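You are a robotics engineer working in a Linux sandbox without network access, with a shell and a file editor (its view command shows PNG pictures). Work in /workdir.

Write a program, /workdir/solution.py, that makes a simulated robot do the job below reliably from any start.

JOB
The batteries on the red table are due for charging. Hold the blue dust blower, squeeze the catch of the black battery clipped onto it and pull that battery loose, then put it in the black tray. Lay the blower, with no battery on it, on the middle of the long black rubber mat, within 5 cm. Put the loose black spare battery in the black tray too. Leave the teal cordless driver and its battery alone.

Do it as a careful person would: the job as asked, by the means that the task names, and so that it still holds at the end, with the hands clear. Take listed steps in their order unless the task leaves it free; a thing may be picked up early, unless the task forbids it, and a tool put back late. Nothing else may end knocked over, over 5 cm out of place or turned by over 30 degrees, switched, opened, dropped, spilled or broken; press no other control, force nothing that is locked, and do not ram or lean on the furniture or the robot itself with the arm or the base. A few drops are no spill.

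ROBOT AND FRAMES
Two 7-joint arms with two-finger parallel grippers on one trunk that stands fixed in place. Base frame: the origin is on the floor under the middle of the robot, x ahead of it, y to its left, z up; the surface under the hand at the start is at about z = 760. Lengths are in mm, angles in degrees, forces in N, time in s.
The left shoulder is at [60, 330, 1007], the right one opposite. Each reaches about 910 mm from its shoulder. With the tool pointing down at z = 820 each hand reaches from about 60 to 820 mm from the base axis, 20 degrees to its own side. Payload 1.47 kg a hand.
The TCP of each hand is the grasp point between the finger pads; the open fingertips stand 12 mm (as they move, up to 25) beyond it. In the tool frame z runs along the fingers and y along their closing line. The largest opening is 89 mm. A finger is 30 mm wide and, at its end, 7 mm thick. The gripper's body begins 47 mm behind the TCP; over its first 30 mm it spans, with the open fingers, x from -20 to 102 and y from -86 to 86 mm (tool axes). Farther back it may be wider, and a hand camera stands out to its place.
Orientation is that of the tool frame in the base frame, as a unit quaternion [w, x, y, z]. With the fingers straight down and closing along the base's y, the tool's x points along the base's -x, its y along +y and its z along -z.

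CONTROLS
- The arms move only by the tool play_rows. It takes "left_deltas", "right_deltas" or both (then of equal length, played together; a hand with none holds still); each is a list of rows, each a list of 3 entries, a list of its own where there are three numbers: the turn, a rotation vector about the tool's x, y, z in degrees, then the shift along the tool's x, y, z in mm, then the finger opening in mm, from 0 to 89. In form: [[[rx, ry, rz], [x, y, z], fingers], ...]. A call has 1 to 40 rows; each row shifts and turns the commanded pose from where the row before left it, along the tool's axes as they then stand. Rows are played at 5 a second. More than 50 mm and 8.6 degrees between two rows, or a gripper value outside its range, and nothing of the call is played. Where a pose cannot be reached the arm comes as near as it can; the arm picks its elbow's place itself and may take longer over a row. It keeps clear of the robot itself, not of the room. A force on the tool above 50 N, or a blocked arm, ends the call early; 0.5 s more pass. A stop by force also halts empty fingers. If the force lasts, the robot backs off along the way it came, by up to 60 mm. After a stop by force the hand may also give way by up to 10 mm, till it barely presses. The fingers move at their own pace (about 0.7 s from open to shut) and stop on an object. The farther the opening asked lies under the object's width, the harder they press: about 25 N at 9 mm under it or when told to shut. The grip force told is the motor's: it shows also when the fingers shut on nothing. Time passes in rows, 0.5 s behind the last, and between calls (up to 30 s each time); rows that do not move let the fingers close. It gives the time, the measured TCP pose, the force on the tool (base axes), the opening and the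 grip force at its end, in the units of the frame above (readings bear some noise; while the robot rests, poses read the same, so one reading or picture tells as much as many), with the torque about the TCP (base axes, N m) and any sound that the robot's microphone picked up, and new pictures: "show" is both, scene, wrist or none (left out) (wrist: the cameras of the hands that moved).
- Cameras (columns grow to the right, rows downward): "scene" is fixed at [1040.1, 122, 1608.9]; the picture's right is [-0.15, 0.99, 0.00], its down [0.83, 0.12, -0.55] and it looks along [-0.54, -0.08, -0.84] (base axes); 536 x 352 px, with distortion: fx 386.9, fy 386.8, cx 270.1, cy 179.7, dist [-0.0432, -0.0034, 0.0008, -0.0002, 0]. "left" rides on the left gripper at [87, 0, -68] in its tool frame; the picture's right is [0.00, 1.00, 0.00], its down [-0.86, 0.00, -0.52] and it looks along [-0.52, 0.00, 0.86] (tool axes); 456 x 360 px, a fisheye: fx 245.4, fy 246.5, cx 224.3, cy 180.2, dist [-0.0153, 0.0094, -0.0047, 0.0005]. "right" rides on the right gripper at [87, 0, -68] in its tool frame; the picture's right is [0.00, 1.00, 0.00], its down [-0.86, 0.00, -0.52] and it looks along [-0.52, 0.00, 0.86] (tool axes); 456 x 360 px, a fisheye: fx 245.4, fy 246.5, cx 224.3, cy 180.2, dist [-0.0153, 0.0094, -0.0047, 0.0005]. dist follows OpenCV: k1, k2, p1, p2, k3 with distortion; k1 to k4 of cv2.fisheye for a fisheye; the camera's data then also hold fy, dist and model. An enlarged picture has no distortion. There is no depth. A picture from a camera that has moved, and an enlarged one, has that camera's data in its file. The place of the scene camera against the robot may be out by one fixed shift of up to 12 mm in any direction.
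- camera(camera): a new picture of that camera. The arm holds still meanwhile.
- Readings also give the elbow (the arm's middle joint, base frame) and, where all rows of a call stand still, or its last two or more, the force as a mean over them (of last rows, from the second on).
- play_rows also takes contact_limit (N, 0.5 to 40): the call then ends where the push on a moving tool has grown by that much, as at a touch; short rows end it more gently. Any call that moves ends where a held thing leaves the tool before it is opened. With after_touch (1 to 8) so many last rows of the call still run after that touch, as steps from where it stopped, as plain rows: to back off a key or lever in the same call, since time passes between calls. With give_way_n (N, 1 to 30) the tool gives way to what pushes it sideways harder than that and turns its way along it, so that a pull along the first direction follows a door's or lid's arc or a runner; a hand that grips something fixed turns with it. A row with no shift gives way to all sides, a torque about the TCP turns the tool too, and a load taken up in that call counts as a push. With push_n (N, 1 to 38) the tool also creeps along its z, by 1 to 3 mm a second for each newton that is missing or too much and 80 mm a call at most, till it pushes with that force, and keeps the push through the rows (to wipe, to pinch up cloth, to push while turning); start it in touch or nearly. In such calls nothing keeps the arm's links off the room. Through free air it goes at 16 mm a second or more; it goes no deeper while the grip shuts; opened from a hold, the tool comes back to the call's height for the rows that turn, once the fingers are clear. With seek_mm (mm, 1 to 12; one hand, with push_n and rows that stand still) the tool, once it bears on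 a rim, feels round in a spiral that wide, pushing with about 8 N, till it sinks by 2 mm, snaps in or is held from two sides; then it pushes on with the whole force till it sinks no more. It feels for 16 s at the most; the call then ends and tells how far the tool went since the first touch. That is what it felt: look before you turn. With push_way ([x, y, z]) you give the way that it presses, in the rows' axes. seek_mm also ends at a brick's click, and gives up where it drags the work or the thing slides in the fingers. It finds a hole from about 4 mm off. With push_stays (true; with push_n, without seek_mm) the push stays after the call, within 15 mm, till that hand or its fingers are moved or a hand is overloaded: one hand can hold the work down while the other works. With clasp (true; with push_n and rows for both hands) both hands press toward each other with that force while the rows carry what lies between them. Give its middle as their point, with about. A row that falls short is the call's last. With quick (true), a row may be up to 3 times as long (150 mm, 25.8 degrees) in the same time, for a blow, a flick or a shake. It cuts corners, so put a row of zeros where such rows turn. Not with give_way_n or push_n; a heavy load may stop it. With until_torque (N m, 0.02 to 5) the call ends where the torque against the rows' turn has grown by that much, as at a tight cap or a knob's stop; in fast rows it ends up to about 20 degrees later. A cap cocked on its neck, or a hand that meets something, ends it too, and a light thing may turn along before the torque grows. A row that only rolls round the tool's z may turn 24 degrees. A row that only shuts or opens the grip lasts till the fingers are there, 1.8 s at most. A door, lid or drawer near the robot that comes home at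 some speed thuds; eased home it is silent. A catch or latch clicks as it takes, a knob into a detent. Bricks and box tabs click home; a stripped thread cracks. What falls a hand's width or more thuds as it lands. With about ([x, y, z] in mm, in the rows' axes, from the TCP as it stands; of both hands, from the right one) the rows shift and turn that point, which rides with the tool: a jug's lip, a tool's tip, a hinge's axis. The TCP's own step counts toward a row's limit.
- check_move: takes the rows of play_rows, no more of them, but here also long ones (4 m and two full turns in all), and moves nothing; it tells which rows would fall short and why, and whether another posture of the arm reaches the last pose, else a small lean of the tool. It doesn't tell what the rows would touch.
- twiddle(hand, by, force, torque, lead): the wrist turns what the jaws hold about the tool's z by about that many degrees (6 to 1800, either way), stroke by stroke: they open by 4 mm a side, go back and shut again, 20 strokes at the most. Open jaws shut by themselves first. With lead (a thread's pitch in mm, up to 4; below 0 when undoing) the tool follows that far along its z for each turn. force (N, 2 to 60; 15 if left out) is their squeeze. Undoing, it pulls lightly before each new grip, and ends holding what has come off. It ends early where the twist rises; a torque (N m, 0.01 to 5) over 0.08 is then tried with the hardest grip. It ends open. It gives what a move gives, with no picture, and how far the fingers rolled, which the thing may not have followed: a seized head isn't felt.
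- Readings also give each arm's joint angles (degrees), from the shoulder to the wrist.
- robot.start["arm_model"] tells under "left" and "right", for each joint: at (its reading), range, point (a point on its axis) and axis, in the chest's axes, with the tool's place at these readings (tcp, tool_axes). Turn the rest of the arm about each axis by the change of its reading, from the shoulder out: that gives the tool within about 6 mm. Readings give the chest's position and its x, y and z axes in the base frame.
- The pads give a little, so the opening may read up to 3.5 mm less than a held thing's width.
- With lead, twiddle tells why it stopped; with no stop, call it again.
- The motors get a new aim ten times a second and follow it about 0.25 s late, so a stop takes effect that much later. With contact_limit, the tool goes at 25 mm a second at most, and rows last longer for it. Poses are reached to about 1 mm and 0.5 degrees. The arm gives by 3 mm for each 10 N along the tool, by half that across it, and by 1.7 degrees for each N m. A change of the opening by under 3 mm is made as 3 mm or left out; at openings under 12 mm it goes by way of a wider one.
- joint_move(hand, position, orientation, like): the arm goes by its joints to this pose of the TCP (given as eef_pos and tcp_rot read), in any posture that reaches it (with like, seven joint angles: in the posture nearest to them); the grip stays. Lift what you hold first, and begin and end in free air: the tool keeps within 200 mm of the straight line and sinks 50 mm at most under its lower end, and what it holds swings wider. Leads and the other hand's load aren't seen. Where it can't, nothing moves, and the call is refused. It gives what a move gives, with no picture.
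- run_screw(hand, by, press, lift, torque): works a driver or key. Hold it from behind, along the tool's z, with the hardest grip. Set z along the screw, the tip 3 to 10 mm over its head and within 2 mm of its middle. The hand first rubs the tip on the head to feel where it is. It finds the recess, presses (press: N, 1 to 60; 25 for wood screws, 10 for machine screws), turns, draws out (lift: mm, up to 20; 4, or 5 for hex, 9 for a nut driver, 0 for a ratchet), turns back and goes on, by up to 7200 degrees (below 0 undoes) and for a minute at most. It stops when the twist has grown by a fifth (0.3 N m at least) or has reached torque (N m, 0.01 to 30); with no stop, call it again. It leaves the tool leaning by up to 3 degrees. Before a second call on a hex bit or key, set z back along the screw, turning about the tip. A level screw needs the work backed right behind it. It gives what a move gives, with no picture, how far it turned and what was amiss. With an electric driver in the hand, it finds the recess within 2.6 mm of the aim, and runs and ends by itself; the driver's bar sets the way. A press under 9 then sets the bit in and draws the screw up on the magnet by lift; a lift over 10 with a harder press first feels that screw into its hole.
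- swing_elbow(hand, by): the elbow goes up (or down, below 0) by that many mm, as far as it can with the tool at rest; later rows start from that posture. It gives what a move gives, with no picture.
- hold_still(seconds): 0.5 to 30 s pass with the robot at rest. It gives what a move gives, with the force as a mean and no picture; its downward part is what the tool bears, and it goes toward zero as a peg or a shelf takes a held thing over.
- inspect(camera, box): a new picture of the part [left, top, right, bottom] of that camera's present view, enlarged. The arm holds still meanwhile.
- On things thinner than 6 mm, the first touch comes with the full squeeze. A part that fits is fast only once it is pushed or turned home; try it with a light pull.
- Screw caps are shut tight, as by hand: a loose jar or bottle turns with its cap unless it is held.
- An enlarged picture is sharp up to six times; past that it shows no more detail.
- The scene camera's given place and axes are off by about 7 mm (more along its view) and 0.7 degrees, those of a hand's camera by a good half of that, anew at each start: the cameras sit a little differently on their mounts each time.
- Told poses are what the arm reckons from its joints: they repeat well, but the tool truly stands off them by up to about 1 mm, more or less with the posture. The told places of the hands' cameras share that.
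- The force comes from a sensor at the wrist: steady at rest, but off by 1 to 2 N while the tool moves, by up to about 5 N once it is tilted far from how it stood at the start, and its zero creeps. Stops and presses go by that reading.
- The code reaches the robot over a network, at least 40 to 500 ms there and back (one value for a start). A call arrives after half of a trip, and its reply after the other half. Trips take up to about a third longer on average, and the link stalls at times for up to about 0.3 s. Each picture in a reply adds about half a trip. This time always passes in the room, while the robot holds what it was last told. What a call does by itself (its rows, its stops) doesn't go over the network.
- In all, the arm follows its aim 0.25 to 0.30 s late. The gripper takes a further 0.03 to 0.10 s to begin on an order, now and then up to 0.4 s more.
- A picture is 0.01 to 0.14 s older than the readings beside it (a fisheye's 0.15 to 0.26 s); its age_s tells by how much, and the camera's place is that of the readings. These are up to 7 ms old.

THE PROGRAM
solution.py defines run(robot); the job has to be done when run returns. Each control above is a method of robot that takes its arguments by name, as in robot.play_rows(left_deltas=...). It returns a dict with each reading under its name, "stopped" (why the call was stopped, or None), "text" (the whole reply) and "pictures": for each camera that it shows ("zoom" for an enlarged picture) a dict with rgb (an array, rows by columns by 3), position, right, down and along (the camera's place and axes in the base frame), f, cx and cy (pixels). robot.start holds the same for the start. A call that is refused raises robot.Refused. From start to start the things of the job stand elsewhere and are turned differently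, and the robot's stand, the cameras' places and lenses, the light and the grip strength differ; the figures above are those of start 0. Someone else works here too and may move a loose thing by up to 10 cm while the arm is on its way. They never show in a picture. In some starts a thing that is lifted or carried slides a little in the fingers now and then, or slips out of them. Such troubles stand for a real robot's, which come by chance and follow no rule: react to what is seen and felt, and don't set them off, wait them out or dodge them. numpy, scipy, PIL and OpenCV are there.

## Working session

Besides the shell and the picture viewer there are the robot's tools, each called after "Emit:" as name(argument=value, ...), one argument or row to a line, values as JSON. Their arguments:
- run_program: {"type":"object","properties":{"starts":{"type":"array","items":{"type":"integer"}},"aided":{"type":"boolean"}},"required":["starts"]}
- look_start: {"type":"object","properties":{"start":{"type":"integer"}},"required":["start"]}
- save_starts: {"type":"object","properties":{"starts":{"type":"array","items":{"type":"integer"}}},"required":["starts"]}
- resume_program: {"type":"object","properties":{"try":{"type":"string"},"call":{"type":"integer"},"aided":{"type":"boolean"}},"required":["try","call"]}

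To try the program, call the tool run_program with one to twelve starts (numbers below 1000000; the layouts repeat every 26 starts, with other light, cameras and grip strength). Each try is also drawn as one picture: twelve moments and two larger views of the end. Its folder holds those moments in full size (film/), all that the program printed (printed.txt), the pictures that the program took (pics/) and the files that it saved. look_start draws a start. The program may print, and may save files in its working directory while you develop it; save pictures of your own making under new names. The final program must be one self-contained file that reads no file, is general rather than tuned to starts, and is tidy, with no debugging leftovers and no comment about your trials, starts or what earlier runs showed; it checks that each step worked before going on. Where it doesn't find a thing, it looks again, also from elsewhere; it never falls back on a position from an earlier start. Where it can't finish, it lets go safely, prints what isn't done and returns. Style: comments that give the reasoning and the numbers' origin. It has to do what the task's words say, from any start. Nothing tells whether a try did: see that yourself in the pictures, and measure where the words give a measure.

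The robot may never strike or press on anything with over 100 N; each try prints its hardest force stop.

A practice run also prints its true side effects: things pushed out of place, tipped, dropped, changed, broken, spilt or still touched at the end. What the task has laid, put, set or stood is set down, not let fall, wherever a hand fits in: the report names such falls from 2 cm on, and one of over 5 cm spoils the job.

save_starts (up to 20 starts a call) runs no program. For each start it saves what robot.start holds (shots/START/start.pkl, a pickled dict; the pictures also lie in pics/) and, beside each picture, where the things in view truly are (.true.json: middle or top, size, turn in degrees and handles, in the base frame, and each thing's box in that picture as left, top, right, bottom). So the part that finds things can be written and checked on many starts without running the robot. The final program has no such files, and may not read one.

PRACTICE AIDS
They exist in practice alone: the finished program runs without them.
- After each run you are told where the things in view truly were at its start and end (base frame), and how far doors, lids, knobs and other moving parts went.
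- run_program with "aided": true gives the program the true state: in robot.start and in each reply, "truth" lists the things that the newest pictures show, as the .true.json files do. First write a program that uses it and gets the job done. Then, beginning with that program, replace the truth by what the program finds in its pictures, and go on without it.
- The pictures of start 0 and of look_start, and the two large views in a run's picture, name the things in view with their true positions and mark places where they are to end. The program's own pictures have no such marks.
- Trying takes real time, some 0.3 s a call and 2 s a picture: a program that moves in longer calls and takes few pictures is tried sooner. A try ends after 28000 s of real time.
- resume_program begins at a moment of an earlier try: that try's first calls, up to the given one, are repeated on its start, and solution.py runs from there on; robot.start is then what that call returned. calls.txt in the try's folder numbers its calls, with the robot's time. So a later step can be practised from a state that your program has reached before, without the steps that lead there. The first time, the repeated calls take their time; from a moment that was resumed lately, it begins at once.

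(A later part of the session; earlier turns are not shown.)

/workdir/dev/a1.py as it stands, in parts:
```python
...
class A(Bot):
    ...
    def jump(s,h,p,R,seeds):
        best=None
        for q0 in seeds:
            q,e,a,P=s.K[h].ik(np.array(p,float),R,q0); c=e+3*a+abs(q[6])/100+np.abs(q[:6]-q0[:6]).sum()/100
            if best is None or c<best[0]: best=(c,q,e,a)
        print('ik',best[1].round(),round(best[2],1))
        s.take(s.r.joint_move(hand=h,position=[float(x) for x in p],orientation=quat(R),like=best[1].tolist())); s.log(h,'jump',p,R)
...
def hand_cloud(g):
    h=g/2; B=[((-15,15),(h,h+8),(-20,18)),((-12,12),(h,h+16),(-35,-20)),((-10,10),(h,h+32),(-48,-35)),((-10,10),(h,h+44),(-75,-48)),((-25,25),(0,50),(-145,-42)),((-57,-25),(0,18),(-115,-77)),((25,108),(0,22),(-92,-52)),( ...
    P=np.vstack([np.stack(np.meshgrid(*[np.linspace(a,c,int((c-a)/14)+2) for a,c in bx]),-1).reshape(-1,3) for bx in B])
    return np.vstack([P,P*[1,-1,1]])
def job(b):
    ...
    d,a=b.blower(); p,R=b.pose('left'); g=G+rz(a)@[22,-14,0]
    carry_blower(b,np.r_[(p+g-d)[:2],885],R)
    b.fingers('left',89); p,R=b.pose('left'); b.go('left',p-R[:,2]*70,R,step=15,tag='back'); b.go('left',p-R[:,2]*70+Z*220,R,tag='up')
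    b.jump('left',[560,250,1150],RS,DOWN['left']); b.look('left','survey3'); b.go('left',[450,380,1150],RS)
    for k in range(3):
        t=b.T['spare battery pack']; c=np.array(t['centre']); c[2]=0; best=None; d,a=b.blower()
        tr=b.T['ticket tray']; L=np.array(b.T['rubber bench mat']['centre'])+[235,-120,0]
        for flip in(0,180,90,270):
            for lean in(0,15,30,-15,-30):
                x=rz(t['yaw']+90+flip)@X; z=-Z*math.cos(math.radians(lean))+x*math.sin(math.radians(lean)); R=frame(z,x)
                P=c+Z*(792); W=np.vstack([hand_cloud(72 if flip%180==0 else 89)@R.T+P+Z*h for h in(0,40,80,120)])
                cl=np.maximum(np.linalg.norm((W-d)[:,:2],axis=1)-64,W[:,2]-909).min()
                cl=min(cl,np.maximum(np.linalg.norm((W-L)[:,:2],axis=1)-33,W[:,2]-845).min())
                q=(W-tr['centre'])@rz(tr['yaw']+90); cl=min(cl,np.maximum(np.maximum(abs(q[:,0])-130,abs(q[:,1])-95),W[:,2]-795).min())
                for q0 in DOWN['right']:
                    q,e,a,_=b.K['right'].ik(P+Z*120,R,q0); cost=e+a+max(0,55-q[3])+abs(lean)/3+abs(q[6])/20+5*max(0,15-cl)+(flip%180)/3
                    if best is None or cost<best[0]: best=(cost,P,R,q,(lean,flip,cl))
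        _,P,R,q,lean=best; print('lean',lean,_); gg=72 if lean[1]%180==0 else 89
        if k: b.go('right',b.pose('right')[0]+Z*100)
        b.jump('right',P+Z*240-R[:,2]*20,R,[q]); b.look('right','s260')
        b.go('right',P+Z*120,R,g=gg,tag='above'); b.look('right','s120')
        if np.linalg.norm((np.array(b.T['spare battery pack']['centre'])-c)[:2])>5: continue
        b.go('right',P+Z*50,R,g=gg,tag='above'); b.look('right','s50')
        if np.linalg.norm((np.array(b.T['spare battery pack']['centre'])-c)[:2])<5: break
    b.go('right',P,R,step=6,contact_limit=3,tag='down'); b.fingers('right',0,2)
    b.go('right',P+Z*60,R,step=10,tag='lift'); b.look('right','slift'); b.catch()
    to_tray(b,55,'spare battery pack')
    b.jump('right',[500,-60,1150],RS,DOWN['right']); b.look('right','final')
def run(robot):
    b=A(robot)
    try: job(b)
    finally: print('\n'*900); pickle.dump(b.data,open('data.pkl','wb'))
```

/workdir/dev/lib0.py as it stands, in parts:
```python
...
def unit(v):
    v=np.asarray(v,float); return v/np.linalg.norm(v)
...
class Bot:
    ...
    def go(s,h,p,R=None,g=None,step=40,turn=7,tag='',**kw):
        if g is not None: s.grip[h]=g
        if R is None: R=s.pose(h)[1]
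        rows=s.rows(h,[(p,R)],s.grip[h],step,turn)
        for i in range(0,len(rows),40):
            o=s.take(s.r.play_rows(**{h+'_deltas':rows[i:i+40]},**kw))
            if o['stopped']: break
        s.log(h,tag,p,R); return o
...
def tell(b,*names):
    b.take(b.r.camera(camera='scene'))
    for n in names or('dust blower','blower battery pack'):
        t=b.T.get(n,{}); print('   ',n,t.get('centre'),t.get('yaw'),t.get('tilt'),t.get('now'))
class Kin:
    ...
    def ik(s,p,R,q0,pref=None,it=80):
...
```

```bash
cd /workdir; for s in 2 3 5 6 7 8 9 10 12 13; do echo "=== $s"; f=runs/016_start$s/printed.txt; grep -E '^(grip left|carry|pull right|grip right)' $f | awk '{printf "%s ", $1; for(i=1;i<=NF;i++) if($i ~ /^F=/) printf "%s%s%s ", $i,$(i+1),$(i+2); printf "%s %s | ", $(NF-1),$NF}' | sed 's/gap=//g; s/gf=//g; s/F=//g' | cut -c1-520; echo; grep -E 'truth (spare|ticket|dust|rubber)' $f | sed 's/    truth //; s/ battery pack//; s/\.0//g' | awk '{k=$1; if(k=="dust"||k=="ticket"||k=="rubber"||(k=="spare" && $4+0<779)) printf "%s; ", $0}' | sed 's/dust blower/B/g'; echo; grep -c SOUND $f; done
```

```text
=== 2
grip [-3.8,-0.6,2.1] 48.0 27.7 | carry [0.1,0.3,-12.6] 48.0 28.0 | grip [-3.4,2.1,0.2] 72.8 27.7 | pull [-4.5,0.4,-0.2] 72.8 27.9 | pull [-4.9,0.1,-5.5] 72.8 28.3 | pull [-0.4,0.8,-1.9] 72.8 27.2 | pull [-0.3,0.8,-2.1] 72.8 27.8 | pull [-0.3,0.5,-2.2] 72.8 28.0 | grip [-0.5,0.5,-0.4] 88.8 0.3 | carry [-0.3,0.0,-9.8] 48.0 27.8 | grip [0.2,-0.1,0.0] 88.4 0.0 | grip [0.6,0.2,0.2] 52.0 28.0 | grip [0.1,0.0,0.2] 72.4 0.2 | 

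B [700, 214, 836] -98 0; rubber bench mat [585, 165, 761] -86 0; spare [568, -13, 777] 1 0; ticket tray [470, -170, 777] -90 0; B [701, 214, 849] -98 0; B [508, 165, 849] -104 0; B [507, 165, 836] -104 0; B [507, 164, 850] -104 0; B [569, 185, 850] -104 0; B [568, 184, 837] -104 0; 
0
=== 3
grip [-4.4,2.2,-0.8] 47.9 27.7 | carry [-1.9,3.1,-12.7] 47.9 28.0 | grip [-4.1,-2.6,2.8] 72.9 27.7 | pull [0.9,0.2,-2.0] 72.9 27.0 | pull [0.1,-0.1,-1.9] 72.9 27.3 | pull [0.1,-0.4,-2.0] 72.9 27.6 | pull [0.1,-0.1,-2.1] 72.9 27.5 | pull [0.3,-0.1,-2.1] 72.9 27.4 | grip [0.3,-0.2,0.0] 88.8 0.0 | carry [-1.7,3.2,-10.0] 47.9 27.8 | grip [-1.4,3.2,-0.5] 88.8 0.1 | grip [0.3,-0.1,-0.1] 52.1 27.6 | grip [0.4,-0.4,-0.1] 72.3 0.1 | 

B [650, 164, 836] -98 0; rubber bench mat [535, 115, 761] -86 0; spare [648, -60, 777] -66 0; ticket tray [420, -220, 777] -90 0; B [651, 164, 851] -98 1; B [457, 116, 850] -103 0; B [458, 115, 837] -103 0; B [458, 115, 851] -103 0; B [519, 135, 849] -103 1; B [519, 134, 837] -103 0; spare [646, -60, 777] -66 0; spare [569, -78, 777] -68 0; 
0
=== 5
grip [-0.9,-1.7,-0.8] 47.9 27.8 | carry [3.2,-1.6,-13.6] 47.9 28.3 | grip [-4.2,1.2,1.7] 73.0 28.0 | pull [-2.2,0.1,-0.7] 73.0 27.5 | pull [-1.3,3.3,-7.1] 73.0 27.6 | pull [0.2,0.6,-1.3] 73.0 27.2 | pull [0.2,0.7,-1.1] 73.0 28.1 | pull [0.4,0.6,-1.6] 73.0 27.7 | grip [0.3,0.4,0.9] 88.9 0.0 | carry [2.7,-1.7,-11.2] 47.9 27.6 | grip [2.8,-1.6,-2.4] 88.9 0.1 | grip [0.2,0.7,-0.1] 52.1 27.6 | grip [0.0,0.3,-0.1] 72.6 0.1 | 

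B [700, 264, 836] -98 0; rubber bench mat [585, 215, 761] -86 0; spare [459, 30, 777] 171 0; ticket tray [470, -120, 777] -90 0; B [701, 264, 847] -98 1; B [511, 214, 849] -104 0; B [509, 215, 837] -104 0; B [509, 215, 850] -104 0; B [569, 235, 850] -104 0; B [568, 235, 836] -104 0; B [568, 235, 836] -104 1; B [569, 235, 836] -104 0; 
0
=== 6
grip [-3.9,0.2,1.4] 47.9 27.3 | carry [0.7,0.0,-10.9] 47.9 27.7 | grip [0.4,-1.0,1.5] 72.9 27.8 | pull [0.2,-0.5,-1.9] 72.9 27.9 | pull [0.4,-0.3,-2.0] 72.9 27.8 | pull [0.3,-0.2,-1.9] 72.9 27.9 | pull [0.3,-0.3,-1.9] 72.9 27.5 | pull [0.6,-0.1,-2.1] 72.9 27.4 | grip [0.5,-0.5,0.0] 88.8 0.0 | carry [0.3,0.0,-9.0] 47.9 27.6 | grip [0.3,0.3,0.6] 88.8 0.1 | grip [-0.3,-0.8,0.0] 52.1 28.2 | grip [0.1,-0.4,0.0] 72.3 0.1 | 

B [700, 264, 836] -98 0; rubber bench mat [585, 215, 761] -86 0; spare [536, 41, 777] 174 0; ticket tray [470, -120, 777] -90 0; B [701, 264, 849] -98 0; B [508, 215, 850] -104 0; B [507, 215, 837] -104 0; B [507, 215, 850] -104 0; B [568, 235, 850] -104 0; B [568, 234, 837] -104 0; 
0
=== 7
grip [-3.0,-1.0,-0.4] 48.0 27.8 | carry [0.5,-0.1,-11.6] 48.0 27.4 | grip [-6.2,-3.0,2.8] 72.8 27.8 | pull [0.1,0.1,-2.0] 72.8 27.8 | pull [0.1,0.1,-2.0] 72.8 27.3 | pull [0.1,0.2,-2.0] 72.8 27.0 | pull [0.1,-0.2,-2.2] 72.8 27.0 | pull [0.3,0.0,-2.2] 72.8 27.5 | grip [-0.1,-0.1,-0.1] 88.8 0.1 | carry [0.2,-0.7,-9.8] 48.0 27.7 | grip [0.2,-0.5,-0.1] 88.8 0.0 | grip [0.1,-0.4,2.1] 73.2 28.1 | grip [0.4,0.2,0.0] 88.8 0.1 | 

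B [750, 214, 836] -98 0; rubber bench mat [635, 165, 761] -86 0; spare [727, 15, 777] 56 0; ticket tray [520, -170, 777] -90 0; B [752, 215, 852] -98 0; B [559, 165, 853] -104 0; B [558, 165, 837] -104 0; B [558, 165, 850] -103 0; B [618, 183, 851] -103 0; B [618, 184, 838] -103 0; B [617, 184, 836] -103 0; spare [729, 13, 777] 55 0; 
0
=== 8
grip [-2.5,-1.2,0.5] 47.9 27.8 | carry [0.1,0.2,-11.4] 47.9 28.1 | grip [-4.8,-1.6,2.3] 73.0 28.4 | pull [-3.5,1.4,-2.1] 73.0 27.8 | pull [-5.4,-0.2,-4.2] 73.0 27.7 | pull [-1.1,0.1,-2.7] 73.0 27.5 | pull [-1.2,-0.2,-2.7] 73.0 27.4 | pull [-1.1,-0.3,-3.0] 73.0 27.5 | pull [-1.3,-0.1,-3.1] 73.0 27.6 | pull [-1.0,0.0,-2.8] 73.0 27.8 | grip [-1.0,0.0,-1.0] 88.9 0.1 | carry [0.2,-0.5,-9.4] 47.9 28.3 | grip [-0.3,-0.2,-0.1] 88.9 0.1 | grip [-1.1,-0.2,1.3] 52.1 28.1 | grip [-0.7,0.0,-0.3] 72.6 0.1 | 

B [700, 164, 836] -98 0; rubber bench mat [585, 115, 761] -86 0; spare [475, -36, 777] -60 0; ticket tray [470, -220, 777] -90 0; B [701, 165, 849] -98 1; B [508, 115, 849] -103 0; B [508, 115, 849] -103 1; B [508, 115, 837] -104 0; B [508, 114, 850] -104 0; B [568, 135, 851] -104 0; B [567, 135, 836] -104 0; 
0
=== 9
grip [1.0,-1.8,0.7] 48.0 27.6 | carry [2.9,0.2,-11.2] 48.0 28.1 | grip [-3.7,-2.9,2.7] 72.8 27.7 | pull [0.2,-0.5,-1.4] 72.8 27.7 | pull [0.1,0.2,-1.7] 72.8 27.9 | pull [0.2,-0.1,-1.7] 72.8 27.9 | pull [0.3,0.0,-1.8] 72.8 27.8 | pull [0.4,0.1,-1.8] 72.8 27.7 | grip [0.3,-0.2,0.5] 88.8 0.1 | carry [3.2,0.4,-9.1] 48.0 27.7 | grip [3.1,0.4,0.5] 88.8 0.2 | grip [0.6,0.4,0.3] 52.0 27.4 | grip [0.2,0.0,0.5] 72.4 0.0 | 

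B [650, 214, 836] -98 0; rubber bench mat [535, 165, 761] -86 0; spare [540, -15, 777] 119 0; ticket tray [420, -170, 777] -90 0; B [652, 214, 851] -98 0; B [456, 165, 849] -103 1; B [458, 166, 837] -104 0; B [457, 166, 836] -104 1; B [458, 166, 836] -104 0; B [458, 166, 851] -104 0; B [517, 184, 850] -104 0; B [516, 183, 837] -104 0; 
0
=== 10
grip [-1.8,-2.4,0.4] 48.0 28.4 | carry [0.0,-0.7,-10.9] 48.0 27.9 | grip [-3.2,-2.4,2.2] 72.8 27.3 | pull [-1.7,-0.6,-0.8] 72.8 27.6 | pull [-0.2,-0.2,-1.8] 72.8 28.0 | pull [-0.1,-0.1,-2.1] 72.8 27.2 | pull [-0.4,-0.1,-1.7] 72.8 27.5 | pull [-0.1,-0.5,-2.1] 72.8 27.7 | grip [0.0,-0.6,0.0] 88.8 0.1 | carry [-0.2,-0.7,-8.6] 48.0 27.8 | grip [0.1,-0.6,0.6] 88.8 0.1 | grip [-1.1,-0.6,0.5] 52.0 27.9 | grip [-0.1,-0.2,-0.2] 72.4 0.1 | 

B [700, 214, 836] -98 0; rubber bench mat [585, 165, 761] -86 0; spare [712, 3, 777] 138 0; ticket tray [470, -170, 777] -90 0; B [701, 214, 849] -97 1; B [508, 167, 849] -103 0; B [507, 165, 836] -104 0; B [507, 165, 851] -104 0; B [570, 183, 851] -104 0; B [569, 184, 837] -104 0; 
0
=== 12
grip [-1.0,-1.8,0.2] 47.9 28.0 | carry [0.8,0.1,-11.0] 47.9 27.1 | grip [-3.1,-3.0,3.9] 72.9 27.9 | pull [-5.6,-0.7,-0.6] 72.9 27.5 | pull [-7.6,-1.3,-3.5] 72.9 27.3 | pull [-2.6,1.5,-11.8] 72.9 27.9 | pull [-0.4,0.2,-1.6] 72.9 27.9 | pull [-0.3,0.0,-2.3] 72.9 27.7 | grip [-0.3,0.2,-0.3] 88.8 0.1 | carry [0.5,-0.4,-9.2] 48.5 28.1 | grip [0.6,-0.1,0.4] 88.8 0.1 | 

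B [700, 214, 836] -98 0; rubber bench mat [585, 165, 761] -86 0; spare [729, 18, 777] 179 0; ticket tray [470, -170, 777] -90 0; B [701, 215, 851] -98 0; B [509, 165, 852] -104 0; B [507, 165, 837] -104 0; B [509, 166, 851] -104 0; B [568, 183, 851] -105 1; B [568, 183, 838] -104 1; B [567, 182, 837] -104 0; 
0
=== 13
grip [-4.1,-0.1,1.0] 48.0 27.8 | carry [0.5,-0.9,-11.6] 48.0 27.6 | grip [-5.1,-1.4,3.3] 72.7 27.7 | pull [-2.8,0.7,-0.8] 72.7 27.4 | pull [-0.7,0.7,-2.7] 72.7 27.9 | pull [-0.4,0.6,-2.6] 72.7 27.6 | pull [-0.2,0.7,-2.9] 72.7 27.7 | pull [-0.3,0.6,-2.8] 72.7 27.8 | grip [-0.4,0.7,-0.7] 88.8 0.2 | carry [0.1,-0.4,-9.9] 48.0 27.7 | grip [0.2,-0.5,-0.4] 88.8 0.2 | 

B [750, 264, 836] -98 0; rubber bench mat [635, 215, 761] -86 0; spare [786, 29, 777] 79 0; ticket tray [520, -120, 777] -90 0; B [751, 264, 849] -98 0; B [558, 214, 850] -104 1; B [558, 215, 849] -104 0; B [557, 215, 837] -103 0; B [559, 216, 836] -103 0; B [558, 216, 850] -103 0; B [617, 233, 850] -103 0; B [617, 233, 837] -103 0; 
0
```

```bash
cd /workdir; grep -nE -B3 -A3 'truth spare battery pack \[(646|569)' runs/016_start3/printed.txt | cut -c1-150 | head -30; python - <<'E'
s=open('dev/a1.py').read()
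s=s.replace("for lean in(0,15,30,-15,-30):","for lean in(0,15,30,45,-15,-30):")
s=s.replace("hand_cloud(72 if flip%180==0 else 89)@R.T+P+Z*h for h","hand_cloud(72 if flip%180==0 else 89)@R.T+P-z*h for h")
s=s.replace("ik(P+Z*120,R,q0); cost=e+a+max(0,55-q[3])","ik(P-z*60+Z*20,R,q0); cost=5*e+a+max(0,55-q[3])")
s=s.replace("b.jump('right',P+Z*240-R[:,2]*20,R,[q])","b.jump('right',P-R[:,2]*200-unit((P-[60,-330,0])*[1,1,0])*50+Z*30,R,[q])")
s=s.replace("b.go('right',P+Z*120,R,g=gg","b.go('right',P-R[:,2]*120,R,g=gg").replace("b.go('right',P+Z*50,R,g=gg","b.go('right',P-R[:,2]*50,R,g=gg")
s=s.replace("""    b=A(robot)
    try: job(b)
    finally: print('\\n'*900); pickle""","""    import sys; out=sys.stdout; sys.stdout=open('log.txt','w'); b=A(robot)
    try: job(b)
    except Exception as e: print('EXC',repr(e)); print('EXC',repr(e),file=out)
    finally: sys.stdout.close(); sys.stdout=out; pickle""")
open('dev/a1.py','w').write(s)
E
tail -5 dev/a1.py; cat dev/lib0.py dev/a1.py > solution.py
```

```text
105-ik [23. 21.  2. 81. -1. 64.  1.] 0.0
106-jump right t=104.2 [ 643.3  -62.3 1051.5] err [ 0.  -0.2  0.2] 0.3deg F=[0.1, 0.0, 0.1] T=[0.0, 0.04, 0.01] gap=88.8 gf=0.0
107-above right t=107.0 [648.4 -60.2 912.7] err [ 0.4 -0.2  0.7] 0.4deg F=[0.0, -0.2, -0.3] T=[0.04, 0.01, 0.01] gap=71.9 gf=0.0
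108:    truth spare battery pack [646.0, -60.0, 777.0] -66.0 0
109-above right t=108.6 [647.9 -60.1 842.9] err [-0.1 -0.1  0.9] 0.1deg F=[0.0, -0.1, 0.4] T=[0.02, 0.02, 0.01] gap=71.9 gf=0.0
110:    truth spare battery pack [569.0, -78.0, 777.0] -68.0 0
111-lean (0, 0, np.float64(18.578079544471052)) 0.00035683398545155687
112- right t=111.2 [647.7 -60.2 941.3] err [-0.2 -0.1 -1.6] 0.3deg F=[0.3, -0.2, -0.3] T=[0.05, 0.05, 0.0] gap=71.9 gf=0.1
113-ik [ 39.  19. -16.  79.   5.  82.   1.] 0.0
--
116-above right t=117.3 [569.4 -77.6 842.5] err [0.4 0.4 0.5] 0.3deg F=[0.0, 0.0, 0.4] T=[0.01, -0.01, 0.0] gap=71.9 gf=0.2
117-down right t=120.5 [568.7 -77.9 791.4] err [-0.3  0.1 -0.6] 0.2deg F=[0.1, 0.0, -0.1] T=[0.01, 0.02, 0.01] gap=71.9 gf=0.0
118-grip right t=122.1 [568.6 -78.1 791.7]  F=[0.3, -0.1, -0.1] T=[0.01, 0.0, -0.01] gap=52.1 gf=27.6
119:    truth spare battery pack [569.0, -77.0, 837.0] -68.0 0
120-lift right t=124.5 [569.1 -77.8 851.9] err [ 0.1  0.2 -0.1] 0.2deg F=[-0.1, -0.2, -2.2] T=[0.03, -0.01, 0.0] gap=52.1 gf=27.8
121-   catch -0.0 spare catch -0.0
122-    truth spare battery pack [476.0, -219.0, 916.0] -8.0 0
def run(robot):
    import sys; out=sys.stdout; sys.stdout=open('log.txt','w'); b=A(robot)
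    try: job(b)
    except Exception as e: print('EXC',repr(e)); print('EXC',repr(e),file=out)
    finally: sys.stdout.close(); sys.stdout=out; pickle.dump(b.data,open('data.pkl','wb'))
```

Emit:
run_program(
  starts=[4,11,14,15,16,17,18,19,20,21,22,25],
  aided=true,
)

```text
start 4: the program ran to its end; ended at 118 s after 85 calls; force stops 0; side effects: none; picture: runs/017_start4/film.png
truly, at the start (base frame, mm): dust blower middle [650.0, 214.0, 836.0], turned -98.0 degrees; blower battery pack middle [700.0, 171.0, 926.0], turned -98.0 degrees; ticket tray top [420.0, -170.0, 763.0], turned -90.0 degrees; rubber bench mat middle [535.0, 165.0, 761.0], turned -86.0 degrees; spare battery pack middle [624.0, -24.0, 777.0], turned 71.0 degrees; ticket tray middle [420.0, -170.0, 777.0], turned -90.0 degrees; spare battery pack release catch middle [589.0, -12.0, 778.0], turned to -0.0 degrees (shut 0.0, open 14.0)
truly, at the end (base frame, mm): dust blower middle [514.0, 182.0, 836.0], turned -103.0 degrees; blower battery pack middle [363.0, -170.0, 780.0], turned -84.0 degrees; ticket tray top [420.0, -170.0, 763.0], turned -90.0 degrees; rubber bench mat middle [535.0, 165.0, 761.0], turned -86.0 degrees; spare battery pack middle [474.0, -171.0, 780.0], turned 131.0 degrees; dust blower trigger middle [567.0, 218.0, 836.0], slid to -0.0 (shut 0.0, open 5.0); blower battery pack release catch middle [399.0, -166.0, 781.0], turned to -0.0 degrees (shut 0.0, open 14.0); ticket tray middle [420.0, -170.0, 777.0], turned -90.0 degrees; lamp blower middle [723.0, -154.0, 777.0], turned -50.0 degrees
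truly, parts that move: spare battery pack release catch turns from 0 (shut) to 14 (open) degrees: -0 at the start, -0 to -0 on the way, -0 at the end; blower battery pack release catch turns from 0 (shut) to 14 (open) degrees: -0 at the start, -0 to 9.3 on the way, -0 at the end; dust blower trigger slides from 0 (shut) to 5 (open) mm: -0 at the start, -0 to -0 on the way, -0 at the end

start 11: the program ran to its end; ended at 163 s after 88 calls; force stops 0; side effects: none; picture: runs/017_start11/film.png
truly, at the start (base frame, mm): dust blower middle [700.0, 214.0, 836.0], turned -98.0 degrees; blower battery pack middle [750.0, 171.0, 926.0], turned -98.0 degrees; ticket tray top [470.0, -170.0, 763.0], turned -90.0 degrees; rubber bench mat middle [585.0, 165.0, 761.0], turned -86.0 degrees; spare battery pack middle [565.0, -8.0, 777.0], turned -1.0 degrees; ticket tray middle [470.0, -170.0, 777.0], turned -90.0 degrees; spare battery pack release catch middle [566.0, 29.0, 778.0], turned to -0.0 degrees (shut 0.0, open 14.0); blower battery pack release catch middle [787.0, 166.0, 927.0], turned to -0.0 degrees (shut 0.0, open 14.0); dust blower trigger middle [750.0, 254.0, 836.0], slid to -0.0 (shut 0.0, open 5.0); axial fan middle [510.0, -370.0, 771.0], turned -75.0 degrees
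truly, at the end (base frame, mm): dust blower middle [568.0, 184.0, 836.0], turned -104.0 degrees; blower battery pack middle [413.0, -171.0, 780.0], turned -83.0 degrees; ticket tray top [470.0, -170.0, 763.0], turned -90.0 degrees; rubber bench mat middle [585.0, 165.0, 761.0], turned -86.0 degrees; spare battery pack middle [524.0, -170.0, 780.0], turned -61.0 degrees; spare battery pack release catch middle [556.0, -152.0, 781.0], turned to -0.0 degrees (shut 0.0, open 14.0); blower battery pack release catch middle [449.0, -166.0, 781.0], turned to -0.0 degrees (shut 0.0, open 14.0); dust blower trigger middle [622.0, 219.0, 836.0], slid to -0.0 (shut 0.0, open 5.0); ticket tray middle [470.0, -170.0, 777.0], turned -90.0 degrees
truly, parts that move: spare battery pack release catch turns from 0 (shut) to 14 (open) degrees: -0 at the start, -0 to -0 on the way, -0 at the end; blower battery pack release catch turns from 0 (shut) to 14 (open) degrees: -0 at the start, -0 to 13.4 on the way, -0 at the end; dust blower trigger slides from 0 (shut) to 5 (open) mm: -0 at the start, -0 to -0 on the way, -0 at the end

start 14: the program ran to its end; ended at 12 s after 6 calls; force stops 0; side effects: none; picture: runs/017_start14/film.png
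truly, at the start (base frame, mm): dust blower middle [700.0, 264.0, 836.0], turned -98.0 degrees; blower battery pack middle [750.0, 221.0, 926.0], turned -98.0 degrees; ticket tray top [470.0, -120.0, 763.0], turned -90.0 degrees; rubber bench mat middle [585.0, 215.0, 761.0], turned -86.0 degrees; spare battery pack middle [740.0, 25.0, 777.0], turned 163.0 degrees; ticket tray middle [470.0, -120.0, 777.0], turned -90.0 degrees; axial fan middle [510.0, -320.0, 771.0], turned -75.0 degrees
truly, at the end (base frame, mm): dust blower middle [700.0, 264.0, 836.0], turned -98.0 degrees; blower battery pack middle [750.0, 221.0, 926.0], turned -98.0 degrees; ticket tray top [470.0, -120.0, 763.0], turned -90.0 degrees; rubber bench mat middle [585.0, 215.0, 761.0], turned -86.0 degrees; spare battery pack middle [740.0, 25.0, 777.0], turned 163.0 degrees; blower battery pack release catch middle [787.0, 216.0, 927.0], turned to -0.0 degrees (shut 0.0, open 14.0); dust blower trigger middle [750.0, 304.0, 836.0], slid to -0.0 (shut 0.0, open 5.0); ticket tray middle [470.0, -120.0, 777.0], turned -90.0 degrees; axial fan middle [510.0, -320.0, 771.0], turned -75.0 degrees
truly, parts that move: spare battery pack release catch turns from 0 (shut) to 14 (open) degrees: -0 at the start, -0 to -0 on the way, -0 at the end; blower battery pack release catch turns from 0 (shut) to 14 (open) degrees: -0 at the start, -0 to -0 on the way, -0 at the end; dust blower trigger slides from 0 (shut) to 5 (open) mm: -0 at the start, -0 to -0 on the way, -0 at the end
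EXC Refused('it found no way there; nothing moved')

start 15: the program ran to its end; ended at 122 s after 88 calls; force stops 0; side effects: none; picture: runs/017_start15/film.png
truly, at the start (base frame, mm): dust blower middle [650.0, 214.0, 836.0], turned -98.0 degrees; blower battery pack middle [700.0, 171.0, 926.0], turned -98.0 degrees; ticket tray top [420.0, -170.0, 763.0], turned -90.0 degrees; rubber bench mat middle [535.0, 165.0, 761.0], turned -86.0 degrees; spare battery pack middle [458.0, -7.0, 777.0], turned -82.0 degrees; ticket tray middle [420.0, -170.0, 777.0], turned -90.0 degrees; spare battery pack release catch middle [494.0, -2.0, 778.0], turned to -0.0 degrees (shut 0.0, open 14.0); axial fan middle [460.0, -370.0, 771.0], turned -75.0 degrees
truly, at the end (base frame, mm): dust blower middle [513.0, 180.0, 836.0], turned -101.0 degrees; blower battery pack middle [362.0, -171.0, 780.0], turned -82.0 degrees; ticket tray top [420.0, -170.0, 763.0], turned -90.0 degrees; rubber bench mat middle [536.0, 165.0, 761.0], turned -86.0 degrees; spare battery pack middle [475.0, -171.0, 780.0], turned -22.0 degrees; dust blower trigger middle [565.0, 218.0, 836.0], slid to -0.0 (shut 0.0, open 5.0); spare battery pack release catch middle [489.0, -137.0, 781.0], turned to -0.0 degrees (shut 0.0, open 14.0); blower battery pack release catch middle [399.0, -166.0, 781.0], turned to -0.0 degrees (shut 0.0, open 14.0); ticket tray middle [420.0, -170.0, 777.0], turned -90.0 degrees; lamp blower middle [723.0, -154.0, 777.0], turned -50.0 degrees
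truly, parts that move: spare battery pack release catch turns from 0 (shut) to 14 (open) degrees: -0 at the start, -0 to -0 on the way, -0 at the end; blower battery pack release catch turns from 0 (shut) to 14 (open) degrees: -0 at the start, -0 to 13 on the way, -0 at the end; dust blower trigger slides from 0 (shut) to 5 (open) mm: -0 at the start, -0 to -0 on the way, -0 at the end

start 16: the program ran to its end; ended at 132 s after 89 calls; force stops 0; side effects: none; picture: runs/017_start16/film.png
truly, at the start (base frame, mm): dust blower middle [700.0, 164.0, 836.0], turned -98.0 degrees; blower battery pack middle [750.0, 121.0, 926.0], turned -98.0 degrees; ticket tray top [470.0, -220.0, 763.0], turned -90.0 degrees; rubber bench mat middle [585.0, 115.0, 761.0], turned -86.0 degrees; spare battery pack middle [610.0, -70.0, 777.0], turned 4.0 degrees; ticket tray middle [470.0, -220.0, 777.0], turned -90.0 degrees; spare battery pack release catch middle [607.0, -33.0, 778.0], turned to -0.0 degrees (shut 0.0, open 14.0); axial fan middle [510.0, -420.0, 771.0], turned -75.0 degrees; dust blower trigger middle [750.0, 204.0, 836.0], slid to -0.0 (shut 0.0, open 5.0); blower battery pack release catch middle [787.0, 116.0, 927.0], turned to -0.0 degrees (shut 0.0, open 14.0); axial fan middle [720.0, -300.0, 771.0], turned -70.0 degrees; lamp blower middle [773.0, -204.0, 777.0], turned -50.0 degrees
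truly, at the end (base frame, mm): dust blower middle [569.0, 134.0, 836.0], turned -104.0 degrees; blower battery pack middle [413.0, -221.0, 780.0], turned -83.0 degrees; ticket tray top [470.0, -220.0, 763.0], turned -90.0 degrees; rubber bench mat middle [586.0, 115.0, 761.0], turned -86.0 degrees; spare battery pack middle [525.0, -220.0, 780.0], turned 64.0 degrees; spare battery pack release catch middle [492.0, -204.0, 781.0], turned to -0.0 degrees (shut 0.0, open 14.0); blower battery pack release catch middle [450.0, -217.0, 781.0], turned to -0.0 degrees (shut 0.0, open 14.0); dust blower trigger middle [623.0, 169.0, 836.0], slid to -0.0 (shut 0.0, open 5.0); ticket tray middle [470.0, -220.0, 777.0], turned -90.0 degrees
truly, parts that move: spare battery pack release catch turns from 0 (shut) to 14 (open) degrees: -0 at the start, -0 to -0 on the way, -0 at the end; dust blower trigger slides from 0 (shut) to 5 (open) mm: -0 at the start, -0 to -0 on the way, -0 at the end; blower battery pack release catch turns from 0 (shut) to 14 (open) degrees: -0 at the start, -0 to 13.5 on the way, -0 at the end

start 17: the program ran to its end; ended at 135 s after 89 calls; force stops 0; side effects: none; picture: runs/017_start17/film.png
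truly, at the start (base frame, mm): dust blower middle [700.0, 264.0, 836.0], turned -98.0 degrees; blower battery pack middle [750.0, 221.0, 926.0], turned -98.0 degrees; ticket tray top [470.0, -120.0, 763.0], turned -90.0 degrees; rubber bench mat middle [585.0, 215.0, 761.0], turned -86.0 degrees; spare battery pack middle [644.0, -7.0, 777.0], turned -5.0 degrees; ticket tray middle [470.0, -120.0, 777.0], turned -90.0 degrees; spare battery pack release catch middle [647.0, 29.0, 778.0], turned to -0.0 degrees (shut 0.0, open 14.0); axial fan middle [510.0, -320.0, 771.0], turned -75.0 degrees
truly, at the end (base frame, mm): dust blower middle [569.0, 235.0, 836.0], turned -103.0 degrees; blower battery pack middle [414.0, -121.0, 780.0], turned -83.0 degrees; ticket tray top [470.0, -120.0, 763.0], turned -90.0 degrees; rubber bench mat middle [586.0, 215.0, 761.0], turned -86.0 degrees; spare battery pack middle [527.0, -120.0, 780.0], turned 55.0 degrees; spare battery pack release catch middle [497.0, -99.0, 781.0], turned to -0.0 degrees (shut 0.0, open 14.0); dust blower trigger middle [623.0, 270.0, 836.0], slid to -0.0 (shut 0.0, open 5.0); blower battery pack release catch middle [450.0, -117.0, 781.0], turned to -0.0 degrees (shut 0.0, open 14.0); ticket tray middle [470.0, -120.0, 777.0], turned -90.0 degrees
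truly, parts that move: spare battery pack release catch turns from 0 (shut) to 14 (open) degrees: -0 at the start, -0 to 2.5 on the way, -0 at the end; blower battery pack release catch turns from 0 (shut) to 14 (open) degrees: -0 at the start, -0 to 12.9 on the way, -0 at the end; dust blower trigger slides from 0 (shut) to 5 (open) mm: -0 at the start, -0 to -0 on the way, -0 at the end

start 18: the program ran to its end; ended at 133 s after 90 calls; force stops 0; side effects: none; picture: runs/017_start18/film.png
truly, at the start (base frame, mm): dust blower middle [650.0, 164.0, 836.0], turned -98.0 degrees; blower battery pack middle [700.0, 121.0, 926.0], turned -98.0 degrees; ticket tray top [420.0, -220.0, 763.0], turned -90.0 degrees; rubber bench mat middle [535.0, 115.0, 761.0], turned -86.0 degrees; spare battery pack middle [576.0, -66.0, 777.0], turned -51.0 degrees; ticket tray middle [420.0, -220.0, 777.0], turned -90.0 degrees; spare battery pack release catch middle [604.0, -43.0, 778.0], turned to -0.0 degrees (shut 0.0, open 14.0); axial fan middle [460.0, -420.0, 771.0], turned -75.0 degrees
truly, at the end (base frame, mm): dust blower middle [517.0, 135.0, 836.0], turned -104.0 degrees; blower battery pack middle [362.0, -220.0, 780.0], turned -83.0 degrees; ticket tray top [420.0, -220.0, 763.0], turned -90.0 degrees; rubber bench mat middle [535.0, 115.0, 761.0], turned -86.0 degrees; spare battery pack middle [475.0, -220.0, 780.0], turned 0.0 degrees; spare battery pack release catch middle [475.0, -183.0, 781.0], turned to -0.0 degrees (shut 0.0, open 14.0); dust blower trigger middle [571.0, 170.0, 836.0], slid to -0.0 (shut 0.0, open 5.0); blower battery pack release catch middle [399.0, -216.0, 781.0], turned to -0.0 degrees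 (shut 0.0, open 14.0); ticket tray middle [420.0, -220.0, 777.0], turned -90.0 degrees; projection lens middle [770.0, -5.0, 802.0], turned -90.0 degrees
truly, parts that move: spare battery pack release catch turns from 0 (shut) to 14 (open) degrees: -0 at the start, -0 to -0 on the way, -0 at the end; blower battery pack release catch turns from 0 (shut) to 14 (open) degrees: -0 at the start, -0 to 13.8 on the way, -0 at the end; dust blower trigger slides from 0 (shut) to 5 (open) mm: -0 at the start, -0 to -0 on the way, -0 at the end

start 19: the program ran to its end; ended at 132 s after 96 calls; force stops 0; side effects: none; picture: runs/017_start19/film.png
truly, at the start (base frame, mm): dust blower middle [650.0, 214.0, 836.0], turned -98.0 degrees; blower battery pack middle [700.0, 171.0, 926.0], turned -98.0 degrees; ticket tray top [420.0, -170.0, 763.0], turned -90.0 degrees; rubber bench mat middle [535.0, 165.0, 761.0], turned -86.0 degrees; spare battery pack middle [439.0, 10.0, 777.0], turned 89.0 degrees; spare battery pack release catch middle [402.0, 11.0, 778.0], turned to -0.0 degrees (shut 0.0, open 14.0); ticket tray middle [420.0, -170.0, 777.0], turned -90.0 degrees; dust blower trigger middle [700.0, 254.0, 836.0], slid to -0.0 (shut 0.0, open 5.0); blower battery pack release catch middle [737.0, 166.0, 927.0], turned to -0.0 degrees (shut 0.0, open 14.0); axial fan middle [460.0, -370.0, 771.0], turned -75.0 degrees
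truly, at the end (base frame, mm): dust blower middle [520.0, 184.0, 836.0], turned -103.0 degrees; blower battery pack middle [363.0, -171.0, 780.0], turned -84.0 degrees; ticket tray top [420.0, -170.0, 763.0], turned -90.0 degrees; rubber bench mat middle [536.0, 165.0, 761.0], turned -86.0 degrees; spare battery pack middle [474.0, -170.0, 780.0], turned 149.0 degrees; dust blower trigger middle [573.0, 220.0, 836.0], slid to -0.0 (shut 0.0, open 5.0); blower battery pack release catch middle [399.0, -167.0, 781.0], turned to -0.0 degrees (shut 0.0, open 14.0); ticket tray middle [420.0, -170.0, 777.0], turned -90.0 degrees; lamp blower middle [723.0, -154.0, 777.0], turned -50.0 degrees
truly, parts that move: spare battery pack release catch turns from 0 (shut) to 14 (open) degrees: -0 at the start, -0 to -0 on the way, -0 at the end; dust blower trigger slides from 0 (shut) to 5 (open) mm: -0 at the start, -0 to -0 on the way, -0 at the end; blower battery pack release catch turns from 0 (shut) to 14 (open) degrees: -0 at the start, -0 to 13.7 on the way, -0 at the end

start 20: the program ran to its end; ended at 141 s after 99 calls; force stops 0; side effects: none; picture: runs/017_start20/film.png
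truly, at the start (base frame, mm): dust blower middle [700.0, 214.0, 836.0], turned -98.0 degrees; blower battery pack middle [750.0, 171.0, 926.0], turned -98.0 degrees; ticket tray top [470.0, -170.0, 763.0], turned -90.0 degrees; rubber bench mat middle [585.0, 165.0, 761.0], turned -86.0 degrees; spare battery pack middle [449.0, -9.0, 777.0], turned -26.0 degrees; spare battery pack release catch middle [465.0, 24.0, 778.0], turned to -0.0 degrees (shut 0.0, open 14.0); ticket tray middle [470.0, -170.0, 777.0], turned -90.0 degrees; axial fan middle [510.0, -370.0, 771.0], turned -75.0 degrees
truly, at the end (base frame, mm): dust blower middle [568.0, 184.0, 836.0], turned -104.0 degrees; blower battery pack middle [412.0, -171.0, 780.0], turned -84.0 degrees; ticket tray top [470.0, -170.0, 763.0], turned -90.0 degrees; rubber bench mat middle [586.0, 165.0, 761.0], turned -86.0 degrees; spare battery pack middle [526.0, -170.0, 780.0], turned -85.0 degrees; blower battery pack release catch middle [448.0, -167.0, 781.0], turned to -0.0 degrees (shut 0.0, open 14.0); spare battery pack release catch middle [563.0, -166.0, 781.0], turned to -0.0 degrees (shut 0.0, open 14.0); dust blower trigger middle [622.0, 220.0, 836.0], slid to -0.0 (shut 0.0, open 5.0); ticket tray middle [470.0, -170.0, 777.0], turned -90.0 degrees
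truly, parts that move: spare battery pack release catch turns from 0 (shut) to 14 (open) degrees: -0 at the start, -0 to -0 on the way, -0 at the end; blower battery pack release catch turns from 0 (shut) to 14 (open) degrees: -0 at the start, -0 to 13.3 on the way, -0 at the end; dust blower trigger slides from 0 (shut) to 5 (open) mm: -0 at the start, -0 to -0 on the way, -0 at the end

start 21: the program ran to its end; ended at 127 s after 90 calls; force stops 0; side effects: none; picture: runs/017_start21/film.png
truly, at the start (base frame, mm): dust blower middle [700.0, 164.0, 836.0], turned -98.0 degrees; blower battery pack middle [750.0, 121.0, 926.0], turned -98.0 degrees; ticket tray top [470.0, -220.0, 763.0], turned -90.0 degrees; rubber bench mat middle [585.0, 115.0, 761.0], turned -86.0 degrees; spare battery pack middle [655.0, -76.0, 777.0], turned 71.0 degrees; ticket tray middle [470.0, -220.0, 777.0], turned -90.0 degrees; spare battery pack release catch middle [620.0, -64.0, 778.0], turned to -0.0 degrees (shut 0.0, open 14.0); axial fan middle [510.0, -420.0, 771.0], turned -75.0 degrees; axial fan middle [720.0, -301.0, 771.0], turned -70.0 degrees
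truly, at the end (base frame, mm): dust blower middle [569.0, 135.0, 836.0], turned -104.0 degrees; blower battery pack middle [413.0, -221.0, 780.0], turned -83.0 degrees; ticket tray top [470.0, -220.0, 763.0], turned -90.0 degrees; rubber bench mat middle [586.0, 115.0, 761.0], turned -86.0 degrees; spare battery pack middle [526.0, -220.0, 780.0], turned 131.0 degrees; blower battery pack release catch middle [450.0, -216.0, 781.0], turned to -0.0 degrees (shut 0.0, open 14.0); dust blower trigger middle [622.0, 170.0, 836.0], slid to -0.0 (shut 0.0, open 5.0); ticket tray middle [470.0, -220.0, 777.0], turned -90.0 degrees
truly, parts that move: spare battery pack release catch turns from 0 (shut) to 14 (open) degrees: -0 at the start, -0 to -0 on the way, -0 at the end; blower battery pack release catch turns from 0 (shut) to 14 (open) degrees: -0 at the start, -0 to 12.2 on the way, -0 at the end; dust blower trigger slides from 0 (shut) to 5 (open) mm: -0 at the start, -0 to -0 on the way, -0 at the end

start 22: the program ran to its end; ended at 128 s after 88 calls; force stops 0; side effects: none; picture: runs/017_start22/film.png
truly, at the start (base frame, mm): dust blower middle [700.0, 164.0, 836.0], turned -98.0 degrees; blower battery pack middle [750.0, 121.0, 926.0], turned -98.0 degrees; ticket tray top [470.0, -220.0, 763.0], turned -90.0 degrees; rubber bench mat middle [585.0, 115.0, 761.0], turned -86.0 degrees; spare battery pack middle [649.0, -35.0, 777.0], turned -65.0 degrees; ticket tray middle [470.0, -220.0, 777.0], turned -90.0 degrees
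truly, at the end (base frame, mm): dust blower middle [569.0, 133.0, 836.0], turned -102.0 degrees; blower battery pack middle [414.0, -221.0, 780.0], turned -84.0 degrees; ticket tray top [470.0, -219.0, 763.0], turned -90.0 degrees; rubber bench mat middle [587.0, 115.0, 761.0], turned -86.0 degrees; spare battery pack middle [537.0, -157.0, 796.0], turned 0.0 degrees; spare battery pack release catch middle [537.0, -127.0, 817.0], turned to -0.0 degrees (shut 0.0, open 14.0); blower battery pack release catch middle [450.0, -217.0, 781.0], turned to -0.0 degrees (shut 0.0, open 14.0); dust blower trigger middle [621.0, 170.0, 836.0], slid to -0.0 (shut 0.0, open 5.0); ticket tray middle [470.0, -219.0, 777.0], turned -90.0 degrees
truly, parts that move: blower battery pack release catch turns from 0 (shut) to 14 (open) degrees: -0 at the start, -0 to 10.6 on the way, -0 at the end; spare battery pack release catch turns from 0 (shut) to 14 (open) degrees: -0 at the start, -0 to 3.9 on the way, -0 at the end; dust blower trigger slides from 0 (shut) to 5 (open) mm: -0 at the start, -0 to -0 on the way, -0 at the end

start 25: the program ran to its end; ended at 136 s after 98 calls; force stops 0; side effects: none; picture: runs/017_start25/film.png
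truly, at the start (base frame, mm): dust blower middle [750.0, 264.0, 836.0], turned -98.0 degrees; blower battery pack middle [800.0, 221.0, 926.0], turned -98.0 degrees; ticket tray top [520.0, -120.0, 763.0], turned -90.0 degrees; rubber bench mat middle [635.0, 215.0, 761.0], turned -86.0 degrees; spare battery pack middle [710.0, 62.0, 777.0], turned -133.0 degrees; ticket tray middle [520.0, -120.0, 777.0], turned -90.0 degrees
truly, at the end (base frame, mm): dust blower middle [620.0, 234.0, 836.0], turned -104.0 degrees; blower battery pack middle [462.0, -121.0, 780.0], turned -84.0 degrees; ticket tray top [520.0, -120.0, 763.0], turned -90.0 degrees; rubber bench mat middle [636.0, 215.0, 761.0], turned -86.0 degrees; spare battery pack middle [575.0, -119.0, 780.0], turned -72.0 degrees; blower battery pack release catch middle [499.0, -117.0, 781.0], turned to -0.0 degrees (shut 0.0, open 14.0); ticket tray middle [520.0, -120.0, 777.0], turned -90.0 degrees; spare battery pack release catch middle [610.0, -108.0, 781.0], turned to -0.0 degrees (shut 0.0, open 14.0); dust blower trigger middle [674.0, 269.0, 836.0], slid to -0.0 (shut 0.0, open 5.0)
truly, parts that move: blower battery pack release catch turns from 0 (shut) to 14 (open) degrees: -0 at the start, -0 to 13.9 on the way, -0 at the end; dust blower trigger slides from 0 (shut) to 5 (open) mm: -0 at the start, -0 to -0 on the way, -0 at the end; spare battery pack release catch turns from 0 (shut) to 14 (open) degrees: -0 at the start, -0 to -0 on the way, -0 at the end
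```

```bash
cd /workdir; tail -8 runs/017_start14/log.txt | cut -c1-150; f(){ grep -vE 'truth (ring|trans|lamp|heat|dichro|capa|loose|main|proj|ballast)' $1 | sed -E 's/ err \[[^]]*\] [0-9.]*deg//; s/ T=\[[^]]*\]//; s/ t=[0-9.]*//; s/    truth //; s/ battery pack//; s/STOP: stopped in row/STOP/; s/: the force on the tool changed.*/ touch/' | cut -c1-130; }; echo == 22; f runs/017_start22/log.txt | sed -n '18,200p' | grep -vE '^(ik|jump|    left|pull|   catch| right)' | head -75
```

```text
    truth ticket tray [470.0, -120.0, 777.0] -90.0 0
ik [ 31.  11.   1.  73.  -0.  96. -58.] 0.0
jump right t=2.6 [ 500.   -60.1 1150. ] err [ 0.  -0.1  0. ] 0.3deg F=[-0.2, 0.0, 0.0] T=[-0.01, -0.04, 0.0] gap=88.7 gf=0.1
ik [13.  9. -4. 76.  1. 95. 99.] 0.0
jump left t=8.4 [ 559.8  250.1 1150. ] err [-0.2  0.1  0. ] 0.3deg F=[0.0, 0.0, 0.2] T=[0.01, 0.0, -0.01] gap=88.7 gf=0.0
 right t=11.5 [ 449.8 -200.4 1149.4] err [-0.2 -0.4 -0.6] 0.2deg F=[0.0, 0.0, 0.3] T=[0.0, -0.01, 0.0] gap=88.7 gf=0.0
ik [  14.  -14.   18.  144. -120.   55.   52.] 0.0
EXC Refused('it found no way there; nothing moved')
== 22
 left [678.1 114.4 885. ] F=[-0.4, -0.1, -0.5] gap=70.0 gf=0.0
radius 63.63689379689514
grip left [676.1 113.9 885.2]  F=[-5.4, 0.5, 2.3] gap=47.9 gf=27.9
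dust blower [701.0, 163.0, 847.0] -98.0 1
blower [752.0, 122.0, 937.0] -98.0 1
lift left [677.  114.3 897.1] F=[-0.6, -0.3, -11.9] gap=47.9 gf=28.2
dust blower [505.0, 115.0, 845.0] -103.0 6
blower [562.0, 70.0, 931.0] -103.0 6
carry left [477.4  68.1 896.4] F=[0.2, -0.1, -2.6] gap=49.1 gf=27.2
dust blower [503.0, 111.0, 842.0] -101.0 4
blower [558.0, 67.0, 929.0] -101.0 4
lower left [475.2  63.2 892. ] F=[-7.3, -2.6, 4.1] gap=48.8 gf=27.0
still left [475.8  63.4 892.1]  F=[-6.6, -2.1, 3.5] gap=48.8 gf=26.6
dust blower [505.0, 112.0, 841.0] -101.0 3
blower [558.0, 68.0, 929.0] -101.0 3
at right [557.   63.3 943.2] F=[0.2, 0.0, -0.1] gap=88.7 gf=0.1
dust blower [505.0, 113.0, 839.0] -101.0 2
blower [556.0, 69.0, 928.0] -101.0 2
grip right [558.   61.8 945.1]  F=[0.1, -1.6, 2.9] gap=73.3 gf=28.0
blower [554.0, 72.0, 931.0] -101.0 2
blower [555.0, 70.0, 935.0] -101.0 2
blower [556.0, 70.0, 938.0] -101.0 2
blower [555.0, 70.0, 941.0] -101.0 2
blower [555.0, 68.0, 978.0] -101.0 2
out right [557.2  60.5 995.7] F=[-0.3, 0.3, -2.2] gap=73.3 gf=27.4
dust blower [507.0, 115.0, 838.0] -101.0 1
blower [413.0, -219.0, 978.0] -84.0 2
over tray right [ 417.4 -225.4  995.2] F=[0.2, 0.1, -2.6] gap=73.3 gf=27.6
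blower [415.0, -220.0, 825.0] -83.0 2
near right [ 419.3 -225.8  842.5] F=[-0.2, -0.4, -2.1] gap=73.3 gf=27.7
blower [416.0, -220.0, 795.0] -83.0 2
near right [ 420.4 -226.   812.8] F=[0.2, 0.6, -2.0] gap=73.3 gf=27.9
  STOP 10 (right hand) touch
blower [416.0, -220.0, 781.0] -83.0 2
touch right [ 420.2 -226.6  798.5] F=[-0.4, 0.3, -1.1] gap=73.3 gf=27.6
blower [414.0, -222.0, 780.0] -84.0 0
grip right [ 420.2 -226.6  798.6]  F=[-0.1, 0.0, 0.1] gap=88.7 gf=0.1
up right [ 419.5 -226.9  858.7] F=[0.1, 0.0, -0.2] gap=88.7 gf=0.1
rubber bench mat [587.0, 115.0, 761.0] -86.0 0
up right [ 420.1 -227.   998.1] F=[-0.1, 0.1, -0.1] gap=88.7 gf=0.0
dust blower [507.0, 115.0, 847.0] -102.0 2
lift left [476.8  67.6 897. ] F=[-0.6, -0.3, -4.1] gap=48.5 gf=24.2
dust blower [569.0, 134.0, 853.0] -101.0 1
carry left [538.   86.1 900.8] F=[-0.9, -0.7, -10.0] gap=48.5 gf=24.6
dust blower [569.0, 133.0, 837.0] -102.0 0
lower left [537.3  85.  885.4] F=[-0.6, -0.4, -9.9] gap=48.5 gf=25.0
still left [537.3  85.1 885.6]  F=[-0.7, -0.4, -10.1] gap=47.9 gf=24.5
settle left [537.5  85.  885.3]  F=[-2.2, -0.2, -8.9] gap=47.9 gf=25.1
settle left [537.2  85.2 884.9]  F=[-3.0, 0.8, -5.2] gap=47.9 gf=24.6
settle left [537.2  85.5 884.6]  F=[-4.1, 1.3, -2.9] gap=47.9 gf=24.7
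settle left [537.4  85.4 884.6]  F=[-4.7, 1.7, -0.9] gap=47.9 gf=24.4
grip left [537.3  85.6 883.1]  F=[-0.7, -0.4, -1.1] gap=88.7 gf=0.2
back left [468.5  75.9 880. ] F=[-0.5, -0.3, -0.4] gap=88.7 gf=0.1
up left [ 467.7   77.2 1101.2] F=[-0.9, -0.2, -0.4] gap=88.7 gf=0.0
 left [ 449.5  379.7 1150.8] F=[0.1, 0.1, -0.1] gap=88.7 gf=0.2
lean (0, 270, np.float64(16.07362543434651)) 34.32515969580232
above right [649.1 -34.7 912.5] F=[0.4, 0.5, -1.0] gap=88.7 gf=0.2
above right [649.3 -35.1 842.4] F=[0.2, -0.2, 0.4] gap=88.7 gf=0.1
down right [649.3 -35.1 791.5] F=[0.2, 0.3, -0.4] gap=88.7 gf=0.1
grip right [649.5 -35.1 792.5]  F=[0.1, -0.4, 3.2] gap=72.8 gf=27.5
spare [647.0, -36.0, 830.0] -65.0 1
lift right [648.4 -34.8 849.8] F=[0.3, 0.3, -2.4] gap=72.8 gf=28.0
  STOP 8 (right hand): the held thing left the tool; the commanded pose is now the measured one
spare [536.0, -163.0, 795.0] 1.0 30
over tray right [ 558.1 -169.3  910.1] F=[0.5, -0.1, -0.2] gap=0.0 gf=21.1
near right [ 524.3 -218.6  844.3] F=[0.3, 0.6, 0.0] gap=0.0 gf=21.1
near right [ 524.9 -218.3  813.6] F=[0.0, -0.2, -0.3] gap=0.0 gf=21.2
touch right [ 525.3 -218.   792.8] F=[0.1, 0.3, -0.3] gap=0.0 gf=21.6
spare [538.0, -157.0, 796.0] -1.0 33
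grip right [ 525.2 -218.4  792.9]  F=[-0.2, -1.2, -0.4] gap=19.6 gf=0.1
up right [ 524.8 -218.2  852.2] F=[-0.1, 0.2, -0.6] gap=20.1 gf=0.0
up right [ 524.7 -218.7  993.5] F=[0.2, 0.1, -0.8] gap=88.7 gf=0.2
```

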